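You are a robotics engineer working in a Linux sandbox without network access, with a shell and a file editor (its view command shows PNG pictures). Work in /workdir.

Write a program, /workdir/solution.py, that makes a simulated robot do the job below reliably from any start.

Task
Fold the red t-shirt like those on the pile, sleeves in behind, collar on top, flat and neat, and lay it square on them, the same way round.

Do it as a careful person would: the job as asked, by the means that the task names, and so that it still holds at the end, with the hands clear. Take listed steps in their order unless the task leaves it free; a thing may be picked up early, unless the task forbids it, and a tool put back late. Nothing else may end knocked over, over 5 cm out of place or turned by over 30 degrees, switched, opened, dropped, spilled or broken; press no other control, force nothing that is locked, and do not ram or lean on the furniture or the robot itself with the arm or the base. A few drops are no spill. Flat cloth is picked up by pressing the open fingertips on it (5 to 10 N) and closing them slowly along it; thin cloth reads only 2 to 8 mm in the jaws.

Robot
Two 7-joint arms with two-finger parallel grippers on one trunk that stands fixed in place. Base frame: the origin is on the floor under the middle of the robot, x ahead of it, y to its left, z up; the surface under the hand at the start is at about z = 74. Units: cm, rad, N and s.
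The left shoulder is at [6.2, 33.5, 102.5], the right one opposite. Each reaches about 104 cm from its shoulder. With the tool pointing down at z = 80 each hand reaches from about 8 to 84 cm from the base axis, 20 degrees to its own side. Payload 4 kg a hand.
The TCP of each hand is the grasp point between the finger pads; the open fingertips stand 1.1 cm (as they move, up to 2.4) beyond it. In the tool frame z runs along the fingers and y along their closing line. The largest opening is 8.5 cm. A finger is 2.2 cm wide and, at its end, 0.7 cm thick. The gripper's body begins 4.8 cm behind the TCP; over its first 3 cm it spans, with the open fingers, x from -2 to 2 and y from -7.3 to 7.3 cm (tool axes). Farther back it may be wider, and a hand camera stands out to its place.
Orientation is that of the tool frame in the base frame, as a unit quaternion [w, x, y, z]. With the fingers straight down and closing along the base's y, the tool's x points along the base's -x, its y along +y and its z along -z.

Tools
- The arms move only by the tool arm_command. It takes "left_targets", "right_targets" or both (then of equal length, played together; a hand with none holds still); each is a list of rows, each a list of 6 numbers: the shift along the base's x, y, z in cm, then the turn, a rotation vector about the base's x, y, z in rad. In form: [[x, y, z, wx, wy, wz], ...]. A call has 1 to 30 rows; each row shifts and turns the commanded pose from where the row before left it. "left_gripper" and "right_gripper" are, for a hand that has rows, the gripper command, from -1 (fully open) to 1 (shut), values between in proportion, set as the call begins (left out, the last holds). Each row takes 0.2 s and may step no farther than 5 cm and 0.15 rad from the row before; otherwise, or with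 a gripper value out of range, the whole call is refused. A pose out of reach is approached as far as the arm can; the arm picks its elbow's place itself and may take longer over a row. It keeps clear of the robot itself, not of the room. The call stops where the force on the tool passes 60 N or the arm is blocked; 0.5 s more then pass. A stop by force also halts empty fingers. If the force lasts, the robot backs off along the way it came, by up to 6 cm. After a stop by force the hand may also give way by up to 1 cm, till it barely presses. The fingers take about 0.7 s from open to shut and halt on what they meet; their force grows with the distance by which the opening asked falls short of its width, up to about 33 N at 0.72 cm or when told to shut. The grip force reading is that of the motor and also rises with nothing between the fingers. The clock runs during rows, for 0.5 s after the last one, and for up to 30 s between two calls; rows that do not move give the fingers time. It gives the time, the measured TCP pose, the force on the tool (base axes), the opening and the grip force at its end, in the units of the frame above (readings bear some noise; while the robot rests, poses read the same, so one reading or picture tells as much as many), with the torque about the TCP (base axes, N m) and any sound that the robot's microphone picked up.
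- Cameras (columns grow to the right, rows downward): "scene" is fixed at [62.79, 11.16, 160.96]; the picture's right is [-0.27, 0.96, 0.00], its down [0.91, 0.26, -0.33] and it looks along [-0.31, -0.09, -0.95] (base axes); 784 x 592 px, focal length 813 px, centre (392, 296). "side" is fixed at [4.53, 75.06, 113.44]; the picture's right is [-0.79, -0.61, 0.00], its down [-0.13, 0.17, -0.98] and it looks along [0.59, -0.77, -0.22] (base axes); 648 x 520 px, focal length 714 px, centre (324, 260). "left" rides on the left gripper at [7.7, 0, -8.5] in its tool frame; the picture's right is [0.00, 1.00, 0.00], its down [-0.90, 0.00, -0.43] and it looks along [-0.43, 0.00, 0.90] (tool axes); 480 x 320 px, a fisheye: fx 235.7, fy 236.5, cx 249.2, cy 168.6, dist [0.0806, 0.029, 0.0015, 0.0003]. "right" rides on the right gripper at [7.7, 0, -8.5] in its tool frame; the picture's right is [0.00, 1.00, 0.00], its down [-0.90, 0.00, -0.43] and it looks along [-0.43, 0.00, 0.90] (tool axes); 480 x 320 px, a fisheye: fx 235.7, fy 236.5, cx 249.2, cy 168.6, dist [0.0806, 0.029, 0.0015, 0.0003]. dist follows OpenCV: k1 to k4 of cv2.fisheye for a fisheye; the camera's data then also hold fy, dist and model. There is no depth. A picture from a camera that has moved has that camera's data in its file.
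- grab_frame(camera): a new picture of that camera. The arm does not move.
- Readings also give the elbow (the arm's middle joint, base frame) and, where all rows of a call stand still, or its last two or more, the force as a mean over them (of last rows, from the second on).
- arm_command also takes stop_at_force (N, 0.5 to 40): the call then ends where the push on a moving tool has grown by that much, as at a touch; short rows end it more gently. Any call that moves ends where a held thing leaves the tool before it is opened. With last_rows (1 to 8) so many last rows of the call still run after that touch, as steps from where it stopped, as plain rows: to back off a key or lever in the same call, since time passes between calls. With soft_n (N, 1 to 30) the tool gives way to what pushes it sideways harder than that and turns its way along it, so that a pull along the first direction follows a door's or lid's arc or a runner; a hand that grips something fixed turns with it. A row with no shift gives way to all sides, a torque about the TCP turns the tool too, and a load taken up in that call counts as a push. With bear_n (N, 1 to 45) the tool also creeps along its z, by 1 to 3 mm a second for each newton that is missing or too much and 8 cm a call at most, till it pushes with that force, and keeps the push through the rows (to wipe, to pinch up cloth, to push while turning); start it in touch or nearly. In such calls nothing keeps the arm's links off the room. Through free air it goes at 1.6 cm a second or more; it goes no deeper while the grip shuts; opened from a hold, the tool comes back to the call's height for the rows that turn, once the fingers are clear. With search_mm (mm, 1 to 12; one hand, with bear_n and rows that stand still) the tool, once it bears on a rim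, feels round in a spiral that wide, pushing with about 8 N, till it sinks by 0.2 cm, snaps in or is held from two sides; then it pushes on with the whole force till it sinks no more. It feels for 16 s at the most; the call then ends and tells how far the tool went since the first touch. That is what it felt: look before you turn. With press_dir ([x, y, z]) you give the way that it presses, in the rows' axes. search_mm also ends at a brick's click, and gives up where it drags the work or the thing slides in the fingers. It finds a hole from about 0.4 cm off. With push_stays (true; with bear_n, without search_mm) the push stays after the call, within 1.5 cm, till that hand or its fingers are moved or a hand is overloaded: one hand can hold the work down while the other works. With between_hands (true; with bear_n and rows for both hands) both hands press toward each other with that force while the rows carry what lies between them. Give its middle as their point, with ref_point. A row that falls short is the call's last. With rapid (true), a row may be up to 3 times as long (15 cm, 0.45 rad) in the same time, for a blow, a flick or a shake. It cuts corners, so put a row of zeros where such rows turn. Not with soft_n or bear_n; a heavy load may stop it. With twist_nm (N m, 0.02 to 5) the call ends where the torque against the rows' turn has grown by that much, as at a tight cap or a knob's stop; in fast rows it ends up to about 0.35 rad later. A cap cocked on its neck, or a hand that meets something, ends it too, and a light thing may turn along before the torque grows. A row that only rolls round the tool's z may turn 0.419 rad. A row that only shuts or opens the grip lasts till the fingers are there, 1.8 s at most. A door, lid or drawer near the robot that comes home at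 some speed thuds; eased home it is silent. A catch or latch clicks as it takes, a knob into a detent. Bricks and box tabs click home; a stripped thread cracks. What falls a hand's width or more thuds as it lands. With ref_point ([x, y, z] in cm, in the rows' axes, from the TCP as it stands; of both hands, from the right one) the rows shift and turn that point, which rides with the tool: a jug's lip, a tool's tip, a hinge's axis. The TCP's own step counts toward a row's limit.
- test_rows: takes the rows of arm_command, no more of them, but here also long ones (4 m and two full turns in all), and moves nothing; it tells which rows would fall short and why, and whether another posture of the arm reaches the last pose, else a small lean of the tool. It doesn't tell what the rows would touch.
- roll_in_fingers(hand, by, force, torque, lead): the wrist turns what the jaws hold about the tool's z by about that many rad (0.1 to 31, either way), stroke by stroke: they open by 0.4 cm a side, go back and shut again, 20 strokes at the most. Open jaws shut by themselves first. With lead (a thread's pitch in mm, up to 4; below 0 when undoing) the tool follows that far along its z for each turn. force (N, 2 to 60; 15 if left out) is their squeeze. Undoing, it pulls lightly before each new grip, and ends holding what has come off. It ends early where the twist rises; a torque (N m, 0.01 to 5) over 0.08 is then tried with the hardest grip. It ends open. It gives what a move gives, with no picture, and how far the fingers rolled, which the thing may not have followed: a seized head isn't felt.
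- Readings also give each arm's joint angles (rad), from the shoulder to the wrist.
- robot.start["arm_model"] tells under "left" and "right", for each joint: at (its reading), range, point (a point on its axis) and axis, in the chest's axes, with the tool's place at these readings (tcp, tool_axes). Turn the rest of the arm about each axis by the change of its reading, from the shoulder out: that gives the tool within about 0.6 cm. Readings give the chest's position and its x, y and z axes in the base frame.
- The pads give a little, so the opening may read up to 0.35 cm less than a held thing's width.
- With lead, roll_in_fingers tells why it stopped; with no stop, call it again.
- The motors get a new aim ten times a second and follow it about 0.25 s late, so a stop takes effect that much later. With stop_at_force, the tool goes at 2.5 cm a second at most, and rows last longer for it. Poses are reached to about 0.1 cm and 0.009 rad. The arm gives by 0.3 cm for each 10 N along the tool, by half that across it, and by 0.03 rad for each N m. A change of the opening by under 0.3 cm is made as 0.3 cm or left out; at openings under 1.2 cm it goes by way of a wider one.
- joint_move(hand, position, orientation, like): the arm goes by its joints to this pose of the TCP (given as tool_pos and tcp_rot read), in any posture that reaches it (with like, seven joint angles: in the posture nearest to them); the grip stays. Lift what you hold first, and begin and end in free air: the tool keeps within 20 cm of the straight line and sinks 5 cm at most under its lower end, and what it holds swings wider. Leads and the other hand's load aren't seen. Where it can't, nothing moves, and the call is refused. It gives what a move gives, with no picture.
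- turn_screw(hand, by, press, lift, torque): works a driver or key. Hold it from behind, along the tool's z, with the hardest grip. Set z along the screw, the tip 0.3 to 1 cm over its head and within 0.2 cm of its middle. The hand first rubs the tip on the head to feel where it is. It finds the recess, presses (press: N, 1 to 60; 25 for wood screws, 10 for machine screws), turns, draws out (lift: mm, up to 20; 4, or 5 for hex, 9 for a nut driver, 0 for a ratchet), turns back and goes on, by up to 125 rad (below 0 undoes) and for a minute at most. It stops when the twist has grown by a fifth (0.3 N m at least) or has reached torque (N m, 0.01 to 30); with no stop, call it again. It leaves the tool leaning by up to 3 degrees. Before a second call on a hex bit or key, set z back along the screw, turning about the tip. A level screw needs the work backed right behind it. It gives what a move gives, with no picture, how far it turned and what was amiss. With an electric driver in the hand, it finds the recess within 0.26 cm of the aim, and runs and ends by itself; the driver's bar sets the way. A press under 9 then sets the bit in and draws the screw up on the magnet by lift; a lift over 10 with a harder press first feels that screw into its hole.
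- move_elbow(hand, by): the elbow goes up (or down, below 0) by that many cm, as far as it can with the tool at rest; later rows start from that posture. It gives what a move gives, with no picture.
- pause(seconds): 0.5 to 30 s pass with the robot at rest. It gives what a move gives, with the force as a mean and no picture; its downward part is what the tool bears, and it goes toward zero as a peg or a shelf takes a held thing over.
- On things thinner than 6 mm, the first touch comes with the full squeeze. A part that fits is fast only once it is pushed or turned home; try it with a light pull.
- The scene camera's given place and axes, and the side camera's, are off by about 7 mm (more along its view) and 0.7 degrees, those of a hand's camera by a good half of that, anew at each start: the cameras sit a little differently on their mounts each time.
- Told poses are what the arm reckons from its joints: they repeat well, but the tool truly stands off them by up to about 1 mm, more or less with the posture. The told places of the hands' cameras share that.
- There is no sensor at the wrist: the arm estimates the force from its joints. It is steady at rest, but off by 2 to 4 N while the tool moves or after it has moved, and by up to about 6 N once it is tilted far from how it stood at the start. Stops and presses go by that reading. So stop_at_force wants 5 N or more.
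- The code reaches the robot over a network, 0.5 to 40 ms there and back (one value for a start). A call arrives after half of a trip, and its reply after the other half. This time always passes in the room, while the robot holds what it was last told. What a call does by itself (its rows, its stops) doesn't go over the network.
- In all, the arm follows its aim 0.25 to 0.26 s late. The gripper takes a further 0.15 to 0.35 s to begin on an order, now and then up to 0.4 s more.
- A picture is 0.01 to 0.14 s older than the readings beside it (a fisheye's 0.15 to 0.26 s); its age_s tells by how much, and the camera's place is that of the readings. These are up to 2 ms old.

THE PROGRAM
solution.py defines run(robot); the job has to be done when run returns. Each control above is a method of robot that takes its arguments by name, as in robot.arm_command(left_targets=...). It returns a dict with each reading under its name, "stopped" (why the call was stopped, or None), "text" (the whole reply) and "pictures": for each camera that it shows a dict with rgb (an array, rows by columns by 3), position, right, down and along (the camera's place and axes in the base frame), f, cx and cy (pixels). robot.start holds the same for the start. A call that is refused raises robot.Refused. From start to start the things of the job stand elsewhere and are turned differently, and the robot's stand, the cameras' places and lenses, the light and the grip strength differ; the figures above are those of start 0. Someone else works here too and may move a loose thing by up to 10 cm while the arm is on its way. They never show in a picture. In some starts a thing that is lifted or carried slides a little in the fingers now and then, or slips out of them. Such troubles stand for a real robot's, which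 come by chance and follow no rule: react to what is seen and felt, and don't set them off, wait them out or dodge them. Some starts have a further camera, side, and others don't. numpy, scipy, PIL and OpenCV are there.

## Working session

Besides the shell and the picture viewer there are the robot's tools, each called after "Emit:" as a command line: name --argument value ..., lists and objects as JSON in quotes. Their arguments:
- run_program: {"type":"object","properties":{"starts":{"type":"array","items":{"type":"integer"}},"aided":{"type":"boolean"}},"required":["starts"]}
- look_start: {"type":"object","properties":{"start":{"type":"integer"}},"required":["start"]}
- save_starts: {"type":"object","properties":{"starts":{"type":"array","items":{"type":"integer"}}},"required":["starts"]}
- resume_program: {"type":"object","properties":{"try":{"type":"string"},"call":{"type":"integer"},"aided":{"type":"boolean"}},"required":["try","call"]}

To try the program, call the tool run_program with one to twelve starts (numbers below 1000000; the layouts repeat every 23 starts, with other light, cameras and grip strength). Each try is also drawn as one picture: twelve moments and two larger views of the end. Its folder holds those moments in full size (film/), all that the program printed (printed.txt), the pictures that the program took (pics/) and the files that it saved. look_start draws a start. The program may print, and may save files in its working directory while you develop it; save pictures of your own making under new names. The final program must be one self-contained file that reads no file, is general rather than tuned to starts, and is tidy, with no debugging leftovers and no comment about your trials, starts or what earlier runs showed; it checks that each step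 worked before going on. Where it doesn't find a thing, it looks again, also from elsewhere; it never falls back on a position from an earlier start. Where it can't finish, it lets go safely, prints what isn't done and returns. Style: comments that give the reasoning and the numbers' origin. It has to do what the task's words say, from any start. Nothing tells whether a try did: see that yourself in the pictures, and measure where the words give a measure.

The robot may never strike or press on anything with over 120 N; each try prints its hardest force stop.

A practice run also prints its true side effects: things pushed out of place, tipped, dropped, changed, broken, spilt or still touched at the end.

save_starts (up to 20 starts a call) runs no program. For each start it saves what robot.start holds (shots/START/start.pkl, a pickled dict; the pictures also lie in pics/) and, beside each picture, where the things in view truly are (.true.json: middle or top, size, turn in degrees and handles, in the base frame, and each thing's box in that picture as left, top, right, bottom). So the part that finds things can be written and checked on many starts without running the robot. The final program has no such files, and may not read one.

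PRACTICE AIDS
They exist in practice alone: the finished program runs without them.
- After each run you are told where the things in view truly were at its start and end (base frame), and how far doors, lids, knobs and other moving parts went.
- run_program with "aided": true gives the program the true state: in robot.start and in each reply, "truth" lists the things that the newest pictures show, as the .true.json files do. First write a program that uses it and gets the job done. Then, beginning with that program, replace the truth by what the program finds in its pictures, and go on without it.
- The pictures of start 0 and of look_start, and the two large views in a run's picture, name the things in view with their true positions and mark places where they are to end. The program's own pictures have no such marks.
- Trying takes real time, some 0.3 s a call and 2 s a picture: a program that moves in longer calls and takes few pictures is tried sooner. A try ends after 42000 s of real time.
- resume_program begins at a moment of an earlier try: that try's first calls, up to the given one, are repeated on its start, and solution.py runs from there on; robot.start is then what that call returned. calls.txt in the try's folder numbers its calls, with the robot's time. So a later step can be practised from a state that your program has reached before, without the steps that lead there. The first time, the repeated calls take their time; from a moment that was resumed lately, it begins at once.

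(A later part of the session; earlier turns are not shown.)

```bash
cd /workdir; cat w/c_plan.py; cat w/x_log.py w/x_b10.py w/x_var.py w/build.sh
```

```text
# ---------------------------------------------------------------- planning
# A cost tells, for each of many places of the shirt, how awkward a step is: 0 is easy, 10 is hard.
# The shirt's place is its middle, directed from the collar to the hem.

TABLE_Z = 74.0          # as the task gives it; good enough for planning, and felt before any pinch
CUFF_AT = -9.6          # the sleeves' ends are pinched this far along the shirt, near their tips
CUFF_SLANT = 0.3        # the sleeves' ends face this far from square, toward the hem
PACKET_ROLL = 0.28      # the lean that sets one finger on the folded shirt (1 cm up) and one beside it, 4 cm off
# The shirt is taken by its sides three times, and drawn that way: {distance: cost} for each time.
# A sleeve is tucked under by up to 5 cm, and unrolls as the shirt moves off it by twice that.
UNROLL = {4: 25, 8: 8, 11: 0.5, 13: 0, 15: 0.3, 18: 0.7, 21: 1.2}
DRAWS = (UNROLL, UNROLL, {0: 0, 3: 1, 6: 1.3, 9: 1.6, 12: 1.9})
# Before it is folded in half it may be pulled nearer by its shoulders: {distance: cost}.
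PULLS = {0: 0, 4: 0.6, 8: 0.8, 12: 1, 16: 1.2, 20: 1.5, 24: 1.9}

GRID_START, GRID_STEP, GRID_SIZE = np.array([30, -60, -1.5]), np.array([3, 3, 0.1]), (20, 43, 31)
GRID = GRID_START + GRID_STEP * np.indices(GRID_SIZE).reshape(3, -1).T


def tabled(costs):
    """A function that looks up costs given on GRID. They are blurred a little, since cloth lands
    about 1 cm and 0.04 rad off its aim."""
    table = ndimage.gaussian_filter(costs.reshape(GRID_SIZE), 0.4)
    return lambda places: ndimage.map_coordinates(table, ((places - GRID_START) / GRID_STEP).T, order=1, cval=1e4)


def shifted(places, u, v):
    return np.c_[placed(places, (u, v)), places[:, 2]]


def posture(hand, xy, height=0.0, inward=None, roll=0.0):
    """The cost of having the fingertips at the points xy, and points along the arm there.
    A hand that pinches along the direction `inward` may lean for reach only square to it."""
    tip = np.c_[xy, np.full(len(xy), TABLE_Z + height + 2.5)]
    way = unit(bearing(hand, xy) if inward is None else facing_out(hand, xy, inward + np.pi / 2))
    aside = 0 if inward is None else roll * unit(inward)
    # The least lean that brings the wrist within reach, by the law of cosines.
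    span = np.c_[xy - HAND_LENGTH * aside, tip[:, 2]] - SHOULDER[hand]
    out, down = (span[:, :2] * way).sum(1), -span[:, 2]
    cosine = (length(span) ** 2 + HAND_LENGTH ** 2 - FULL_STRETCH ** 2) / (2 * HAND_LENGTH * np.hypot(out, down))
    tilt = np.clip(np.arctan2(out, down) - np.arccos(np.clip(cosine, -1, 1)), 0, 1.3 if height else 1.0)
    lean = tilt[:, None] * way + aside
    joint = wrist(tip, lean)
    bend = elbow(hand, joint)
    limb = np.concatenate([np.linspace(tip, joint, 5)[1:], np.linspace(joint, bend, 5)[1:],
                           np.linspace(bend, SHOULDER[hand], 5)[2:4]])
    # Pinches are sure up to a lean of 0.3 rad; held cloth minds a lean less.
    cost = (np.maximum(tilt - (0.6 if height else 0.3), 0) / 0.25) ** 2
    cost += 5 * np.maximum(stretch(hand, tip, lean) - FULL_STRETCH, 0) ** 2 + (cramp(hand, tip, lean) / 5) ** 2
    return cost, np.float32(limb)


def strain(postures):
    """The cost of {hand: posture}. The arms must neither meet nor cross."""
    (left_cost, left), (right_cost, right) = postures[LEFT], postures[RIGHT]
    room = np.float32([7.5] * 8 + [6] * 2)[:, None]      # round hand and forearm, and round the upper arm
    gap = np.min([(np.sqrt(np.einsum("ijk,ijk->ij", right - point, right - point)) - room).min(0) - own
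                  for point, own in zip(left, room)], 0)
    crossed = np.all([bearing(hand, right[3]) > bearing(hand, left[3]) for hand in HANDS], 0)
    return left_cost + right_cost + (np.minimum(gap, 0) / 1.5) ** 2 + 100 * crossed


def strain_at(points):
    """The cost of pinching at {hand: point}."""
    return strain({hand: posture(hand, point[None]) for hand, point in points.items()})[0]


def swapped(points):
    return {hand: points[OTHER[hand]] for hand in HANDS}


def side_by_side(places, u, v, height=0.0, inward=None, roll=0.0):
    """The cost of the hands at (u, v) and (u, -v); `inward` is the left one's, from the axis."""
    return strain({hand: posture(hand, placed(places, (u, side * v)), height,
                                 None if inward is None else places[:, 2] + side * inward, roll)
                   for hand, side in SIDE.items()})


def one_side(places, at_cuff, cuff, corner, height=0.0):
    """The cost of the hands at a cuff and a hem corner that lie so far to the left of the axis."""
    inward = places[:, 2] - np.sign(cuff) * np.array([[np.pi / 2 + CUFF_SLANT], [np.pi / 2]])
    return strain({hand: posture(hand, placed(places, point), height, None if height else way)
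                   for hand, point, way in zip((at_cuff, OTHER[at_cuff]), ((CUFF_AT, cuff), (19.3, corner)), inward)})


def least(costs):
    return np.min(list(costs.values()), 0)


def cheapest(costs):
    return min(costs, key=lambda choice: costs[choice][0])


class Planner:
    """Chooses where on the table to work, so that the later steps are in reach too."""

    def __init__(self, table, pile):
        self.table, self.pile = table, pile
        self.after_pull, self.after_draw = cache(self.after_pull), cache(self.after_draw)

    def crowding(self, places, points, slack=0):
        """The cost of having cloth at these points. It should lie 4 cm from the pile and the table's
        near edge, though `slack` less will do, and 11 cm (a hand) from edges where walls may stand."""

        def to_edges(spots):
            own = seen_from(self.table.place, spots)
            return np.hstack([(self.table.long / 2, self.table.wide / 2) - sign * own for sign in (1, -1)])

        near, cost = np.argmin(to_edges(np.zeros(2))), 0
        for point in points:
            spot = placed(places, point)
            edges = to_edges(spot)
            lack = np.maximum(4 - np.minimum(edges[:, near], self.pile.distance(spot) - 1), 0)
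            cost = cost + 0.2 * lack + (np.maximum(lack - slack, 0) / 1.5) ** 2
            cost = cost + (np.maximum(11 - np.delete(edges, near, 1).min(1), 0) / 2.5) ** 2
        return cost

    def best_place(self, cloth, steps):
        """The cheapest place for the outline `cloth`; `steps` gives the costs of working there."""
        outline = along_line(cloth + cloth[:1], 7)
        cost = 0.3 * np.abs(GRID[:, 2]) + self.crowding(GRID, np.vstack([outline, outline[::3] / 2, [(0, 0)]]), 2)
        return GRID[np.argmin(tabled(cost + steps(GRID))(GRID))]

    def side_costs(self, places, taken):
        """The cost of all that is left to do, for each way of taking the next side: (side, draw,
        hand at the cuff). `taken` lists the sides taken so far."""
        costs, cuff = {}, 23 if taken else 20
        for side, hand in product([-taken[-1]] if taken else [1, -1], HANDS):
            now = one_side(places, hand, side * cuff, side * 14.7)
            now += self.crowding(places, [(CUFF_AT, side * (cuff + 1.6)), (19.3, side * 16.3)], 2)
            for draw, price in DRAWS[len(taken)].items():
                # In a draw the shirt also creeps 0.7 cm toward its hem.
                costs[side, draw, hand] = now + price + self.after_draw((*taken, side), hand)(shifted(places, 0.7, side * draw))
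        return costs

    def after_draw(self, taken, hand):
        """The cost of all that follows the last of these draws. The sleeve in hand may pass over the pile."""
        side = taken[-1]
        cost = one_side(GRID, hand, side * 22, side * 14.7, 2) + self.crowding(GRID, [(CUFF_AT, side * 22)], 13)
        cost += self.crowding(GRID, [(u, side * 15) for u in (HALF, 9, -3)], 3) + self.crowding(GRID, [(-19, side * 9)], 6)
        if len(taken) > 1:
            cost += one_side(GRID, hand, -side * 4, side * 5.5, 2)
        return tabled(cost + least(self.side_costs(GRID, taken) if len(taken) < len(DRAWS) else self.half_costs(GRID)))

    def half_costs(self, places):
        """The cost of folding in half and lifting, for each pull."""
        now = side_by_side(places, -19, 7.5, 0, 0) + self.crowding(places, mirrored([(-21, 7.5)]), 2)
        return {pull: now + price + self.after_pull()(shifted(places, -pull, 0)) for pull, price in PULLS.items()}

    def after_pull(self):
        """The cost of all that follows the pull. The shoulders in hand may pass the table's edge."""
        hands = side_by_side(GRID, -19, 7.5, 2) + side_by_side(GRID, 24, 7.5) + side_by_side(GRID, 19, 8, 0, -np.pi / 2, PACKET_ROLL)
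        return tabled(hands + self.crowding(GRID, mirrored([(HALF + 7, 9), (19, 13), (0, 9)]), 1)
                      + self.crowding(GRID, mirrored([(-14, 9)]), 12))

# ======== development logging
import time, traceback, json
_log=open('log.txt','a'); _n=[0]; _truth={}; _t0=time.time()
def LOG(*a):
    _log.write(' '.join(str(np.round(x,2).tolist()) if isinstance(x,(np.ndarray,float,np.floating)) else str(x) for x in a)+'\n'); _log.flush()
def DRAW(name,view,shape=None,pts=(),lines=()):
    im=sum(rgb*w[...,None] for rgb,w in view.layers)/(view.weight[...,None]+1e-9)
    im=np.ascontiguousarray(np.uint8(im)[::-1,::-1,::-1]); n=im.shape[0]
    px=lambda p: tuple(int(round(v)) for v in (n-1-(np.asarray(p)[:2]-view.origin)/view.cell)[::-1])
    for sh in ([] if shape is None else shape if isinstance(shape,list) else [shape]):
        for p in sh.outline[::2]: cv2.circle(im,px(p),0,(0,255,255),-1)
    for p in pts: cv2.circle(im,px(p),3,(255,0,0),1)
    for l in lines:
        for p in l: cv2.circle(im,px(p),0,(255,255,255),-1)
    _n[0]+=1; cv2.imwrite('d%02d_%s.png'%(_n[0],name),im)
def _wrap(cls,name,before=None,after=None):
    f=getattr(cls,name)
    def g(self,*a,**k):
        if before: before(self,*a,**k)
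        r=f(self,*a,**k)
        if after: after(self,r,*a,**k)
        return r
    setattr(cls,name,g)
def _red():
    t=_truth.get('red'); return '' if not t else 'TRUTH c%s n%s open %s top %s'%(t['own_corners'],t['neck'],t['lies_open'],t['top_z'])
def SCENE(s,name):
    for cam in ('scene','side'):
        if cam in s.arms.robot.start['pictures']:
            im=s.arms.robot.grab_frame(camera=cam)['pictures'][cam]['rgb']; _n[0]+=1; cv2.imwrite('d%02d_%s_%s.jpg'%(_n[0],name,cam),np.ascontiguousarray(im[...,2::-1]))
_stage=['']; SOFT=()
def HOOK(s,n,m):
    r=s.arms.robot.r
    if n in type(r).__dict__: getattr(r,n)(m,s)
def _begin(m):
    def f(s,*a,**k):
        _stage[0]=m; LOG('##',m,'t',s.arms.reading['time'],'real',round(time.time()-_t0)); HOOK(s,'on_begin',m)
    return f
for _m in ('survey','fetch_back','draw_out','lay_by_corners','lay_by_hem','turn_over','take_side','fold_in_half','lay_on_pile','check_result','put_down'):
    _wrap(Job,_m,before=_begin(_m),after=(lambda m:lambda s,r,*a,**k:HOOK(s,'on_end',m))(_m))
_wrap(Job,'survey',after=lambda s,r:(DRAW('survey',s.shirt.view,[s.shirt],[r]),LOG('table',s.table.place,s.table.long,s.table.wide)))
_wrap(Job,'feel_height',after=lambda s,r,*a:LOG('height',r,a[0]))
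_wrap(Job,'calibrate',after=lambda s,r,*a:LOG('mount',*[s.arms.mount[h]*[1,1,1,57,57,57] for h in HANDS]))
def _pile(s,r,*a):
    p=s.pile; t=_truth.get('teal'); DRAW('pile',p.shape.view,p.shape,lines=[placed(p.place,folded_outline(p.long,p.wide))])
    LOG('pile',p.place,p.long,p.wide,'misfit',p.misfit,'sure',p.sure,*(('err',seen_from(np.r_[t['centre'][:2],np.radians(t['yaw']+90)],p.place[:2]),np.degrees(wrap(p.place[2]-np.radians(t['yaw']+90)))) if t else ()))
_wrap(Job,'look_at_pile',after=_pile)
_wrap(Job,'look_at_shirt',after=lambda s,r,*a,**k:(DRAW('shirt_'+_stage[0],r.view,r),LOG('shirt area',r.area,_red())))
_wrap(Planner,'best_place',after=lambda s,r,c,f:LOG('place',r,'cost',s.crowding(r[None],along_line(c+c[:1],7),2)[0],f(r[None])[0]))
_wrap(Job,'pinch',before=lambda s,g,*a,**k:(DRAW('pinch_'+_stage[0],s.shirt.view,s.shirt,[p for p,_ in g.values()]),LOG('pinch',*[x for h,(p,a) in g.items() for x in (h,p,a)])),
      after=lambda s,r,g,*a,**k:LOG('   got',*[(s.arms.opening(h),s.arms.reading[h+'_gripper_force'],np.round(length(s.arms.aim[h][4:]),2).item()) for h in g]))
def _locate(s,r):
    own=seen_from(s.place,s.shirt.outline)
    LOG('   = place',s.place,'misfit',r,'ends',np.array([own[:,0].min(),own[:,0].max()]),'wide',np.array([own[:,1].max(),own[:,1].min()]),'edges',*[np.array([s.edge_at(u,k) for u in (19,10,0,-5,-10,-16)]).round(1) for k in (1,-1)],_red())
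    if _stage[0]!='lay_by_hem': SCENE(s,_stage[0])
_wrap(Job,'locate',after=_locate)
_wrap(Job,'neckline',after=lambda s,r:LOG('   = front',r))
def _packet(s,r):
    p=s.packet.place; edge=lambda u,k:length(s.shirt.edge(placed(p,(u,0)),unit(p[2]+k*np.pi/2))-placed(p,(u,0)))
    LOG('   = packet',p,'size',s.packet.long,s.packet.wide,'misfit',s.shirt.fit(folded_outline(s.packet.long,s.packet.wide),p,.3,.02)[1],'edges',*[np.array([edge(u,k) for u in (7,3,0,-7)]).round(1) for k in (1,-1)],_red())
    if _stage[0]!='check_result': SCENE(s,'packet')
_wrap(Job,'check_folded',after=lambda s,r,*a:_packet(s,r))
_wrap(Job,'lead',after=lambda s,r,*a:_stage[0] in ('lay_on_pile','take_side','fold_in_half') and (LOG('   led',_red()),SCENE(s,'led_'+_stage[0])))
def _result(s,r):
    own=seen_from(s.pile.place,s.shirt.outline); LOG('   = result lo',own.min(0),'hi',own.max(0),'pile',np.array([s.pile.long,s.pile.wide])/2,'area',s.shirt.area,_red())
    LOG(json.dumps(_truth)); DRAW('result',s.shirt.view,s.shirt,lines=[placed(s.pile.place,folded_outline(s.pile.long,s.pile.wide))]); SCENE(s,'result')
_wrap(Job,'check_result',after=_result)
_ms=match_shirt
def match_shirt(sh):
    p,sc=_ms(sh); near=lambda c:{h:sh.corner_near(placed(p,1.15*c*(1,k))) for h,k in SIDE.items()}; hem,sl=near(HEM_CORNER),near(SLEEVE_TIP)
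    LOG('   = match',p,sc,'area',sh.area,'hem',np.array([length(seen_from(p,hem[h])-HEM_CORNER*(1,k)) for h,k in SIDE.items()]),'strain',strain_at(hem),strain_at(sl),strain_at(swapped(sl)),'span',length(sl[LEFT]-sl[RIGHT])); return p,sc
_ch=cheapest
def cheapest(c):
    r=_ch(c); LOG('choice',r,c[r][0]); return r
_rq=require
def require(ok,why):
    if not ok and why in SOFT: LOG('SOFT',why)
    else: _rq(ok,why)
_init=Mishap.__init__
Mishap.__init__=lambda s,*a:(LOG('MISHAP',*a),_init(s,*a))[1]
class _Late(BaseException): pass
class _Spy:
    def __init__(s,robot): s.r=robot; s.start=robot.start; s.Refused=robot.Refused; s.t=robot.start['time']; s.see(robot.start)
    def see(s,r):
        for t in r.get('truth',[]) or []:
            for k in ('red','teal','grey'):
                if k+' t-shirt' in t['name']: _truth[k]=t
    def grab_frame(s,**a):
        r=s.r.grab_frame(**a); s.see(r); return r
    def __getattr__(s,n): return getattr(s.r,n)
    def joint_move(s,**a):
        r=s.r.joint_move(**a); h=a['hand']; LOG('joint_move',r['time'],r['stopped'],r[h+'_tool_pos'],r[h+'_joint angles']); s.t=r['time']; return r
    def move_elbow(s,**a):
        r=s.r.move_elbow(**a); h=a['hand']; LOG('move_elbow',h,r['time'],r['stopped'],r[h+'_tool_pos'],r[h+'_elbow'],r[h+'_joint angles']); s.t=r['time']; return r
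    def arm_command(s,**a):
        if time.time()>DEADLINE: raise _Late()
        t=time.time(); r=s.r.arm_command(**a); hs=[h for h in HANDS if h+'_targets' in a]
        LOG(f"  t={r['time']} dt={r['time']-s.t:.1f} rows={len(a[hs[0]+'_targets'])} real={time.time()-t:.0f}",r['stopped'] or '',*[f"{h[0].upper()} {r[h+'_tool_pos']} F{r[h+'_force']} w={r[h+'_gripper_width']} g={r[h+'_gripper_force']} J{np.round(r[h+'_joint angles'],1).tolist()} E{np.round(r[h+'_elbow']).astype(int).tolist()}".replace(', ',',') for h in hs])
        s.t=r['time']
        for l in r['text'].split('\n'):
            if l and not any(l.startswith(x) for x in ('time','left_','right_','chest','left joints','right joints')): LOG('      !',l)
        if 'out of reach' in r['text']: LOG('      !!',r['text'].replace('\n',' | '))
        return r
_run=run
def run(robot):
    try:
        spy=_Spy(robot); main(spy)
    except _Late: LOG('LATE'); print('LATE')
    except Exception: LOG(traceback.format_exc()); print(traceback.format_exc()[-400:])
    LOG('END real',round(time.time()-_t0))
def main(robot): _run(robot)
SOFT=(); FORCE=None; FAKE=[]; TIPK=0; _att=[0]; ATTEMPTS=3
_wrap(Job,'attempt',before=lambda s:(_att.__setitem__(0,_att[0]+1),LOG('#### attempt',_att[0])))
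def _force(name,cond=lambda s:True):
    def f(s,r,*a,**k):
        if FORCE==name and _att[0]==1 and cond(s): raise Mishap('forced')
    return f
_wrap(Job,'check_result',after=_force('result'))
_wrap(Job,'take_side',after=_force('fold1',lambda s:len(s.taken)==2))
_wrap(Job,'take_side',after=_force('fold2',lambda s:len(s.taken)==3))
_wrap(Job,'check_packet',after=_force('packet'))
_nl=Job.neckline
Job.neckline=lambda s:(_nl(s),FAKE.pop())[1] if FAKE else _nl(s)
_ot=Job.outermost_tip
def _tip(s):
    global TIPK
    t=_ot(s)
    if TIPK:
        c=s.shirt.corners(); i=int(np.argmin(length(c-t))); t=c[(i+TIPK)%len(c)]; TIPK=0
    return t
Job.outermost_tip=_tip
VARIANTS={0:dict(FORCE='result'),3:dict(FAKE=[9]),5:dict(TIPK=1),6:dict(TIPK=2),7:dict(TIPK=-1),8:dict(FORCE='fold1'),12:dict(FORCE='packet'),15:dict(FORCE='fold2')}

_HEAP={0:53.6,1:65.7,2:62.7,3:51.0,4:65.4,5:59.5,6:56.3,7:62.1,8:49.0,9:63.3,10:41.0,11:56.4,12:52.0,13:67.9,14:57.7,15:59.9,16:48.8,17:60.9,18:62.3,19:63.6,20:66.2,21:52.0,22:68.4}
_PILE={0:(58.7,-20.1),1:(66.9,-8),2:(67.1,-50),3:(47.5,-30.7),4:(57.3,-22.4),5:(51.6,-26.6),6:(48.2,-31.2),7:(61.3,-37.2),8:(47.2,-29.7),9:(53.1,-34.7),10:(53,-47.5),11:(60.3,-34.7),12:(56.6,-53.2),13:(48.9,-61.2),14:(65.1,-16.2),15:(43.6,-25.9),16:(54.8,-57.4),17:(52.3,-29.2),18:(58.9,-37.6),19:(68.7,-0.6),20:(58.5,-35.3),21:(45.1,-38.9),22:(76.6,-31.4)}
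def _layout(job):
    return min(_PILE,key=lambda k:np.hypot(*(np.array(_PILE[k])-job.pile.place[:2]))+abs(_HEAP[k]-job.shirt.middle[0])/4)
def _vary(job,r):
    k=_layout(job); v=VARIANTS.get(k,{}); globals().update(v); LOG('layout',k,v)
_wrap(Job,'get_bearings',after=_vary)
SOFT=("the shirt lies askew","a side fold is not straight","the folded shirt is not square","the folded shirt is not of the pile's size","the shirt does not lie square on the pile","the pile is not covered")
ATTEMPTS=1
VARIANTS={}
#!/bin/bash
# build.sh minutes extra-files...
m=$1; shift
cd /workdir/w; cat a_motion.py b_vision.py c_plan.py c_job.py x_log.py "$@" > /workdir/solution.py
echo "DEADLINE=$(( $(date +%s) + m*60 ))" >> /workdir/solution.py
```

```bash
cd /workdir; cat w/b_vision.py
```

```text
# ---------------------------------------------------------------- seeing

CAMERA_AXES = ("right", "down", "along")


def resample(shot, points):
    """A fisheye picture's colours at these points, and how well it sees each (0: not at all)."""
    rays = (points - shot["position"]).astype(np.float32)
    x, y, z = (rays @ np.float32(shot[axis]) for axis in CAMERA_AXES)
    off_axis = np.hypot(x, y) + 1e-6
    theta = np.arctan2(off_axis, z)
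    scale = theta * np.polyval(np.r_[shot["dist"][::-1], 1].astype(np.float32), theta ** 2) / off_axis
    col = np.float32(shot["cx"] + shot["f"] * scale * x)
    row = np.float32(shot["cy"] + shot["fy"] * scale * y)
    rgb = cv2.remap(np.ascontiguousarray(shot["rgb"][..., :3]), col, row, cv2.INTER_LINEAR)
    # The hand's own fingers fill the picture from 25 rows under its centre on.
    border = np.minimum(np.minimum(col, shot["rgb"].shape[1] - 1 - col), np.minimum(row, shot["cy"] + 22 - row))
    distance = length(rays)
    weight = np.clip(border / 12, 0, 1) * (rays[..., 2] / distance) ** 4 * (30 / distance) ** 2
    for centre, radius in shot["balls"]:
        to_ball = np.float32(centre - shot["position"])
        nearest = np.clip(rays @ to_ball / distance, 0, distance)
        weight[to_ball @ to_ball - 2 * nearest * (rays @ to_ball) / distance + nearest ** 2 < radius ** 2] = 0
    return rgb, weight


def chroma(rgb):
    """log(R/G) and log(G/B): these stay the same in light and shade."""
    return -np.diff(np.log(np.float32(rgb) + 4), axis=-1)


def redness(rgb):
    """1 for the shirt, 0 for all else. log(RB/G^2) is about 0.6 for red and 0 or less for wood."""
    tint = chroma(rgb)
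    return np.clip((np.minimum(tint[..., 0] - tint[..., 1], tint[..., 0] - 0.2) - 0.1) / 0.3, 0, 1)


def disc(radius):
    return cv2.getStructuringElement(cv2.MORPH_ELLIPSE, (2 * int(radius) + 1,) * 2)


def remounted(shot, error):
    """The picture's data with the camera shifted (cm) and turned (rad) along its own axes."""
    axes = np.array([shot[name] for name in CAMERA_AXES])
    turned = Rotation.from_rotvec(error[3:] @ axes).apply(axes)
    return dict(shot, position=shot["position"] + error[:3] @ axes, **dict(zip(CAMERA_AXES, turned)))


def mount_errors(shots, points, bare, cell):
    """The error of each hand camera's mount: that which makes the grain of the bare table fall
    on the same places in all pictures. Least squares, from coarse to fine."""
    expected = np.tile([0.4, 0.4, 0.4, 0.006, 0.006, 0.006], 2)     # 4 mm and 0.35 degrees
    errors = np.zeros(12)
    for blur in np.array([0.8, 0.8, 0.8, 0.5, 0.5, 0.5, 0.3, 0.3, 0.3]) / cell:
        grains, weights, slopes = [], [], []
        for shot in shots:
            own = slice(0, 6) if shot["hand"] == LEFT else slice(6, 12)
            shot = remounted(shot, errors[own])
            rgb, weight = resample(shot, points)
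            light, valid = np.log(rgb.sum(-1, dtype=np.float32) + 30), np.float32(bare & (weight > 0))
            fine, coarse = (cv2.GaussianBlur(light * valid, (0, 0), s) / (cv2.GaussianBlur(valid, (0, 0), s) + 1e-6)
                            for s in (blur, 2 * blur))
            grain, weight = fine - coarse, np.sqrt(weight) * cv2.erode(valid, disc(3 * blur))
            # How the grain at each point changes if the ray to it shifts or turns with the camera.
            rays, (dx, dy) = (points - shot["position"])[::2, ::2], np.array(np.gradient(grain, cell))[:, ::2, ::2]
            change = np.dstack([-dx, -dy, (dx * rays[..., 0] + dy * rays[..., 1]) / rays[..., 2]])
            axes = np.array([shot[name] for name in CAMERA_AXES])
            slope = np.zeros(dx.shape + (12,))
            slope[..., own] = np.dstack([change @ axes.T, np.cross(rays, change) @ axes.T])
            grains.append(grain[::2, ::2, None]), weights.append(weight[::2, ::2, None]), slopes.append(slope)
        weights = np.array(weights)
        both = np.concatenate([slopes, grains], -1)
        both -= (both * weights).sum(0) / (weights.sum(0) + 1e-9)
        # Shadows and glints differ between the pictures, and count less.
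        rows = (both * np.sqrt(weights / (1 + (both[..., 12:] / 0.01) ** 2)))[weights[..., 0] > 0] / 0.05
        normal = rows.T @ rows
        errors -= np.linalg.solve(normal[:12, :12] + np.diag(expected ** -2.0), normal[:12, 12] + errors / expected ** 2)
    return {LEFT: errors[:6], RIGHT: errors[6:]}


class TopView:
    """Several pictures thrown onto the level z and merged, as if seen from straight above."""

    def __init__(self, shots, centre, half, z, cell=0.2):
        self.cell, self.z, self.origin = cell, z, np.asarray(centre[:2], float) - half
        steps = np.arange(0, 2 * half, cell)
        self.xy = self.origin + lattice(steps, steps)
        points = np.dstack([self.xy, np.full(self.xy.shape[:2], z)])
        self.layers = [resample(shot, points) for shot in shots]
        self.weight = sum(weight for _, weight in self.layers)

    def merged(self, score):
        return sum(score(rgb) * weight for rgb, weight in self.layers) / (self.weight + 1e-9)

    def at(self, image, points):
        """The image's values at points of the base frame."""
        index = np.rint((np.asarray(points) - self.origin) / self.cell).astype(int)
        index = np.clip(index, 0, image.shape[0] - 1)
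        return image[index[..., 0], index[..., 1]]

    def shape(self, mask, thinnest=0.4):
        """The largest patch of a mask, or None if there is none."""
        mask = cv2.morphologyEx(np.uint8(mask), cv2.MORPH_OPEN, disc(thinnest / self.cell))
        contours, _ = cv2.findContours(mask, cv2.RETR_EXTERNAL, cv2.CHAIN_APPROX_NONE)
        contour = max(contours, key=cv2.contourArea, default=None)
        if contour is None or cv2.contourArea(contour) * self.cell ** 2 < 40:
            return None
        return Shape(self, contour)

    def red(self):
        return self.shape(self.merged(redness) > 0.5)


class Shape:
    """A patch on a top view, with its outline running anticlockwise in steps of STEP."""

    STEP = 0.5

    def __init__(self, view, contour):
        self.view = view
        self.mask = cv2.drawContours(np.zeros(view.weight.shape, np.uint8), [contour], 0, 1, -1)
        self.area = self.mask.sum() * view.cell ** 2
        self.middle = view.xy[self.mask > 0].mean(0)
        inner, outer = (cv2.distanceTransform(m, cv2.DIST_L2, 5) for m in (self.mask, 1 - self.mask))
        self.signed = (inner - outer - (self.mask - 0.5)) * view.cell
        points = view.origin + contour[:, 0, ::-1] * view.cell
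        if cv2.contourArea(np.float32(points), True) < 0:
            points = points[::-1]
        points = sum(np.roll(points, k, 0) for k in range(-2, 3)) / 5
        self.outline = along_line(np.vstack([points, points[:1]]), self.STEP)

    def depth(self, points):
        """How far inside the outline the points lie (below 0: outside)."""
        return self.view.at(self.signed, points)

    def whole(self):
        """Whether the pictures show all round the patch."""
        unseen = np.pad(self.view.weight[1:-1, 1:-1] <= 0, 1, constant_values=True)
        return not (unseen & (self.signed > -1)).any()

    def edge(self, start, direction):
        """The point where a ray from inside leaves the patch."""
        ray = start + np.arange(0, 60, 0.1)[:, None] * direction
        return ray[np.argmax(self.depth(ray) < 0)]

    def corners(self):
        """The outline's points where it turns by over 0.4 rad within 3.5 cm."""
        k = int(3.5 / self.STEP)
        turn = wrap(angle(np.roll(self.outline, -k, 0) - self.outline)
                    - angle(self.outline - np.roll(self.outline, k, 0)))
        around = np.max([np.roll(turn, shift) for shift in range(-k, k + 1)], 0)
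        return self.outline[(turn >= around) & (turn >= min(0.4, turn.max()))]

    def corner_near(self, point):
        return min(self.corners(), key=lambda corner: length(corner - point))

    def inside_of(self, tip, by):
        """The point `by` in from a tip, toward the middle of the cloth round it, and that direction."""
        near = tip + lattice(*[np.arange(-4, 4.1, 0.25)] * 2).reshape(-1, 2)
        near = near[(length(near - tip) < 4) & (self.depth(near) > 0)]
        inward = angle(near.mean(0) - tip)
        return tip + by * unit(inward), inward

    def fit(self, border, place, shift, turn):
        """The place, near the given one, that lays the border on the outline, and the mean misfit."""
        for _ in range(4):
            steps = np.linspace(-1, 1, 13)
            grid = np.stack(np.meshgrid(shift * steps, shift * steps, turn * steps), -1).reshape(-1, 3)
            points = placed((place + grid)[:, None], border)
            # Beyond 2 cm a point belongs to some other edge, and must not pull.
            misfit = np.minimum(np.abs(self.depth(points)), 2).mean(1) + 1e-3 * length(grid[:, :2])
            place = place + grid[np.argmin(misfit)]
            shift, turn = shift / 3, turn / 3
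        return place, misfit.min()


class Box:
    """A rectangle on the table: its place (middle and direction) and size."""

    def __init__(self, place, long, wide):
        self.place, self.long, self.wide = place, long, wide

    def distance(self, points):
        """How far points lie outside it (below 0: inside)."""
        beyond = np.abs(seen_from(self.place, points)) - (self.long / 2, self.wide / 2)
        return length(np.maximum(beyond, 0)) + np.minimum(beyond.max(-1), 0)


def find_table_and_pile(view, shirt):
    """The table top as a Box, and the patch on it that is neither wood nor red (or None)."""
    tint = np.dstack([view.merged(lambda rgb: chroma(rgb)[..., k]) for k in (0, 1)])
    wood = np.median(tint[(length(view.xy - shirt.middle) < 35) & (view.weight > 0)], axis=0)
    warmth = tint @ wood / (wood @ wood)
    light = view.merged(lambda rgb: np.log(rgb.sum(-1) + 30.0))
    dyed = (length(tint - warmth[..., None].clip(0, 1) * wood) > 0.3) & (view.weight > 0)
    plain = (view.weight > 0) & (cv2.dilate(np.uint8(dyed), disc(3 / view.cell)) == 0)
    # Going out from the shirt in each direction, the table ends at the first long straight line
    # across which colour and brightness jump: by 0.4 or more, where planks and shadows give 0.25.
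    out, across, turns = np.arange(4, 120, 0.5), np.arange(-30, 30.1, 2), np.radians(np.arange(360))
    edges = []
    for turn in turns:
        points = placed(np.r_[shirt.middle, turn], lattice(out, across))
        warm, bright, known = (view.at(image, points) for image in (warmth, light, plain))
        jump = (warm[:-4] - warm[4:] + np.abs(bright[:-4] - bright[4:])) * (known[:-4] & known[4:])
        line = np.percentile(jump, 40, axis=1)
        first = np.argmax(line >= min(0.35, 0.9 * line.max()))
        at = first + np.argmax(line[first:first + 5])
        edges.append((out[at + 2], np.minimum(jump[at], 1).mean()) if line[at] > 0.15 else (out[-1], 0))
    edges = np.array(edges).reshape(4, 90, 2)
    best = np.argmax(edges[..., 1].sum(0))
    ahead, left, behind, right = edges[:, best, 0]
    middle = placed(np.r_[shirt.middle, turns[best]], ((ahead - behind) / 2, (left - right) / 2))
    table = Box(np.r_[middle, turns[best]], ahead + behind, left + right)
    other = (length(tint - wood) > 0.3) & (view.weight > 0) & (table.distance(view.xy) < -2) & (shirt.signed < -1)
    return table, view.shape(other & dyed, thinnest=4) or view.shape(other, thinnest=6)


def folded_outline(long, wide):
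    """A folded shirt round its middle. The shoulders slope by 2 cm and the neck dips by 1.1."""
    u, v = long / 2, wide / 2
    half = [(-u, 0), (0.5 - u, v - 1.2), (2 - u, v - 0.6), (u - 2, v), (u - 1, 6.2), (u, 5.1), (u - 0.8, 2.8), (u - 1.1, 0)]
    return along_line(half + [(a, -b) for a, b in half[-2::-1]], 0.7)


class Folded(Box):
    """The box of a folded shirt, directed toward its collar."""

    def __init__(self, shape):
        self.shape, self.area = shape, shape.area
        square = np.radians(cv2.minAreaRect(np.float32(shape.outline))[2])
        fits = []
        for turn in square + np.arange(4) * np.pi / 2:
            place = np.r_[shape.middle, wrap(turn)]
            own = seen_from(place, shape.outline)
            place[:2] = placed(place, (own.min(0) + own.max(0)) / 2)
            size = np.ptp(own, axis=0)
            fits.append((*shape.fit(folded_outline(*size), place, 1.0, 0.1), size))
        fits.sort(key=lambda fit: fit[1])
        self.place, self.misfit, (self.long, self.wide) = fits[0]
        self.sure = fits[1][1] / fits[0][1]


# The red shirt laid flat, measured in pictures of it. Its own frame lies in its middle, with u
# running from the collar to the hem.
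SHIRT_LENGTH, SHIRT_WIDTH = 43.0, 30.5
HALF = SHIRT_LENGTH / 2
HEM_CORNER, SLEEVE_TIP = np.array([HALF, SHIRT_WIDTH / 2]), np.array([-11, 24.2])
SHIRT = mirrored([HEM_CORNER, (-3.3, 15.6), (-2.6, 19.8), SLEEVE_TIP, (-17, 14.5), (-20.3, 6.4), (-HALF, 5.3), (-20.4, 2)])


def match_shirt(shirt):
    """The place of a flat shirt that has most of its outline in common with a partly folded one,
    and that share of it. Cloth outside the flat shirt counts against a place."""
    border = along_line(SHIRT + SHIRT[:1], 2.0)
    outward = unit(angle(np.roll(border, -1, 0) - np.roll(border, 1, 0)) - np.pi / 2)
    spots, matches = shirt.middle + lattice(*[np.arange(-12, 12.1, 1.2)] * 2).reshape(-1, 2), []
    for turn in np.radians(np.arange(-180, 180, 4)):
        places = np.c_[spots, np.full(len(spots), turn)]
        inner, outer, beyond = (shirt.depth(placed(places[:, None], border + by * outward)) > 0 for by in (-1.3, 1.3, 3.5))
        share = (inner & ~outer).mean(1) - beyond.mean(1)
        matches.append((places[np.argmax(share)], share.max()))
    return max(matches, key=lambda match: match[1])


def seam_strength(view, curve, places):
    """For each place of a curve, how much darker the cloth is on it than 0.6 cm to either side."""
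    brightness = cv2.GaussianBlur(view.merged(lambda rgb: np.log(rgb.sum(-1) + 12.0)), (0, 0), 0.15 / view.cell)
    normal = unit(angle(np.gradient(curve, axis=0)) + np.pi / 2)
    on, inner, outer = (view.at(brightness, placed(places[:, None], curve + k * normal)) for k in (0, -0.6, 0.6))
    return np.clip(np.minimum(inner, outer) - on, -0.04, 0.04).mean(1)


def find_neck(view, guess):
    """The front neckline's place (midway between the collar's tips) near a guess, and how
    clearly it stands out from the plain cloth, in standard deviations."""
    arc = np.linspace(-1.25, 1.25, 31)
    curve = np.stack([-5.6 * np.cos(arc), 5.7 * np.sin(arc)], -1)
    grid = np.stack(np.meshgrid(np.arange(-2.5, 2.6, 0.2), np.arange(-4, 4.1, 0.2), [0]), -1).reshape(-1, 3)
    places = np.c_[placed(guess, grid[:, :2]), guess[2] + grid[:, 2]]
    strength = seam_strength(view, curve, places)
    spread = 1.5 * np.median(np.abs(strength - np.median(strength)))
    return places[np.argmax(strength)], (strength.max() - np.median(strength)) / spread
```

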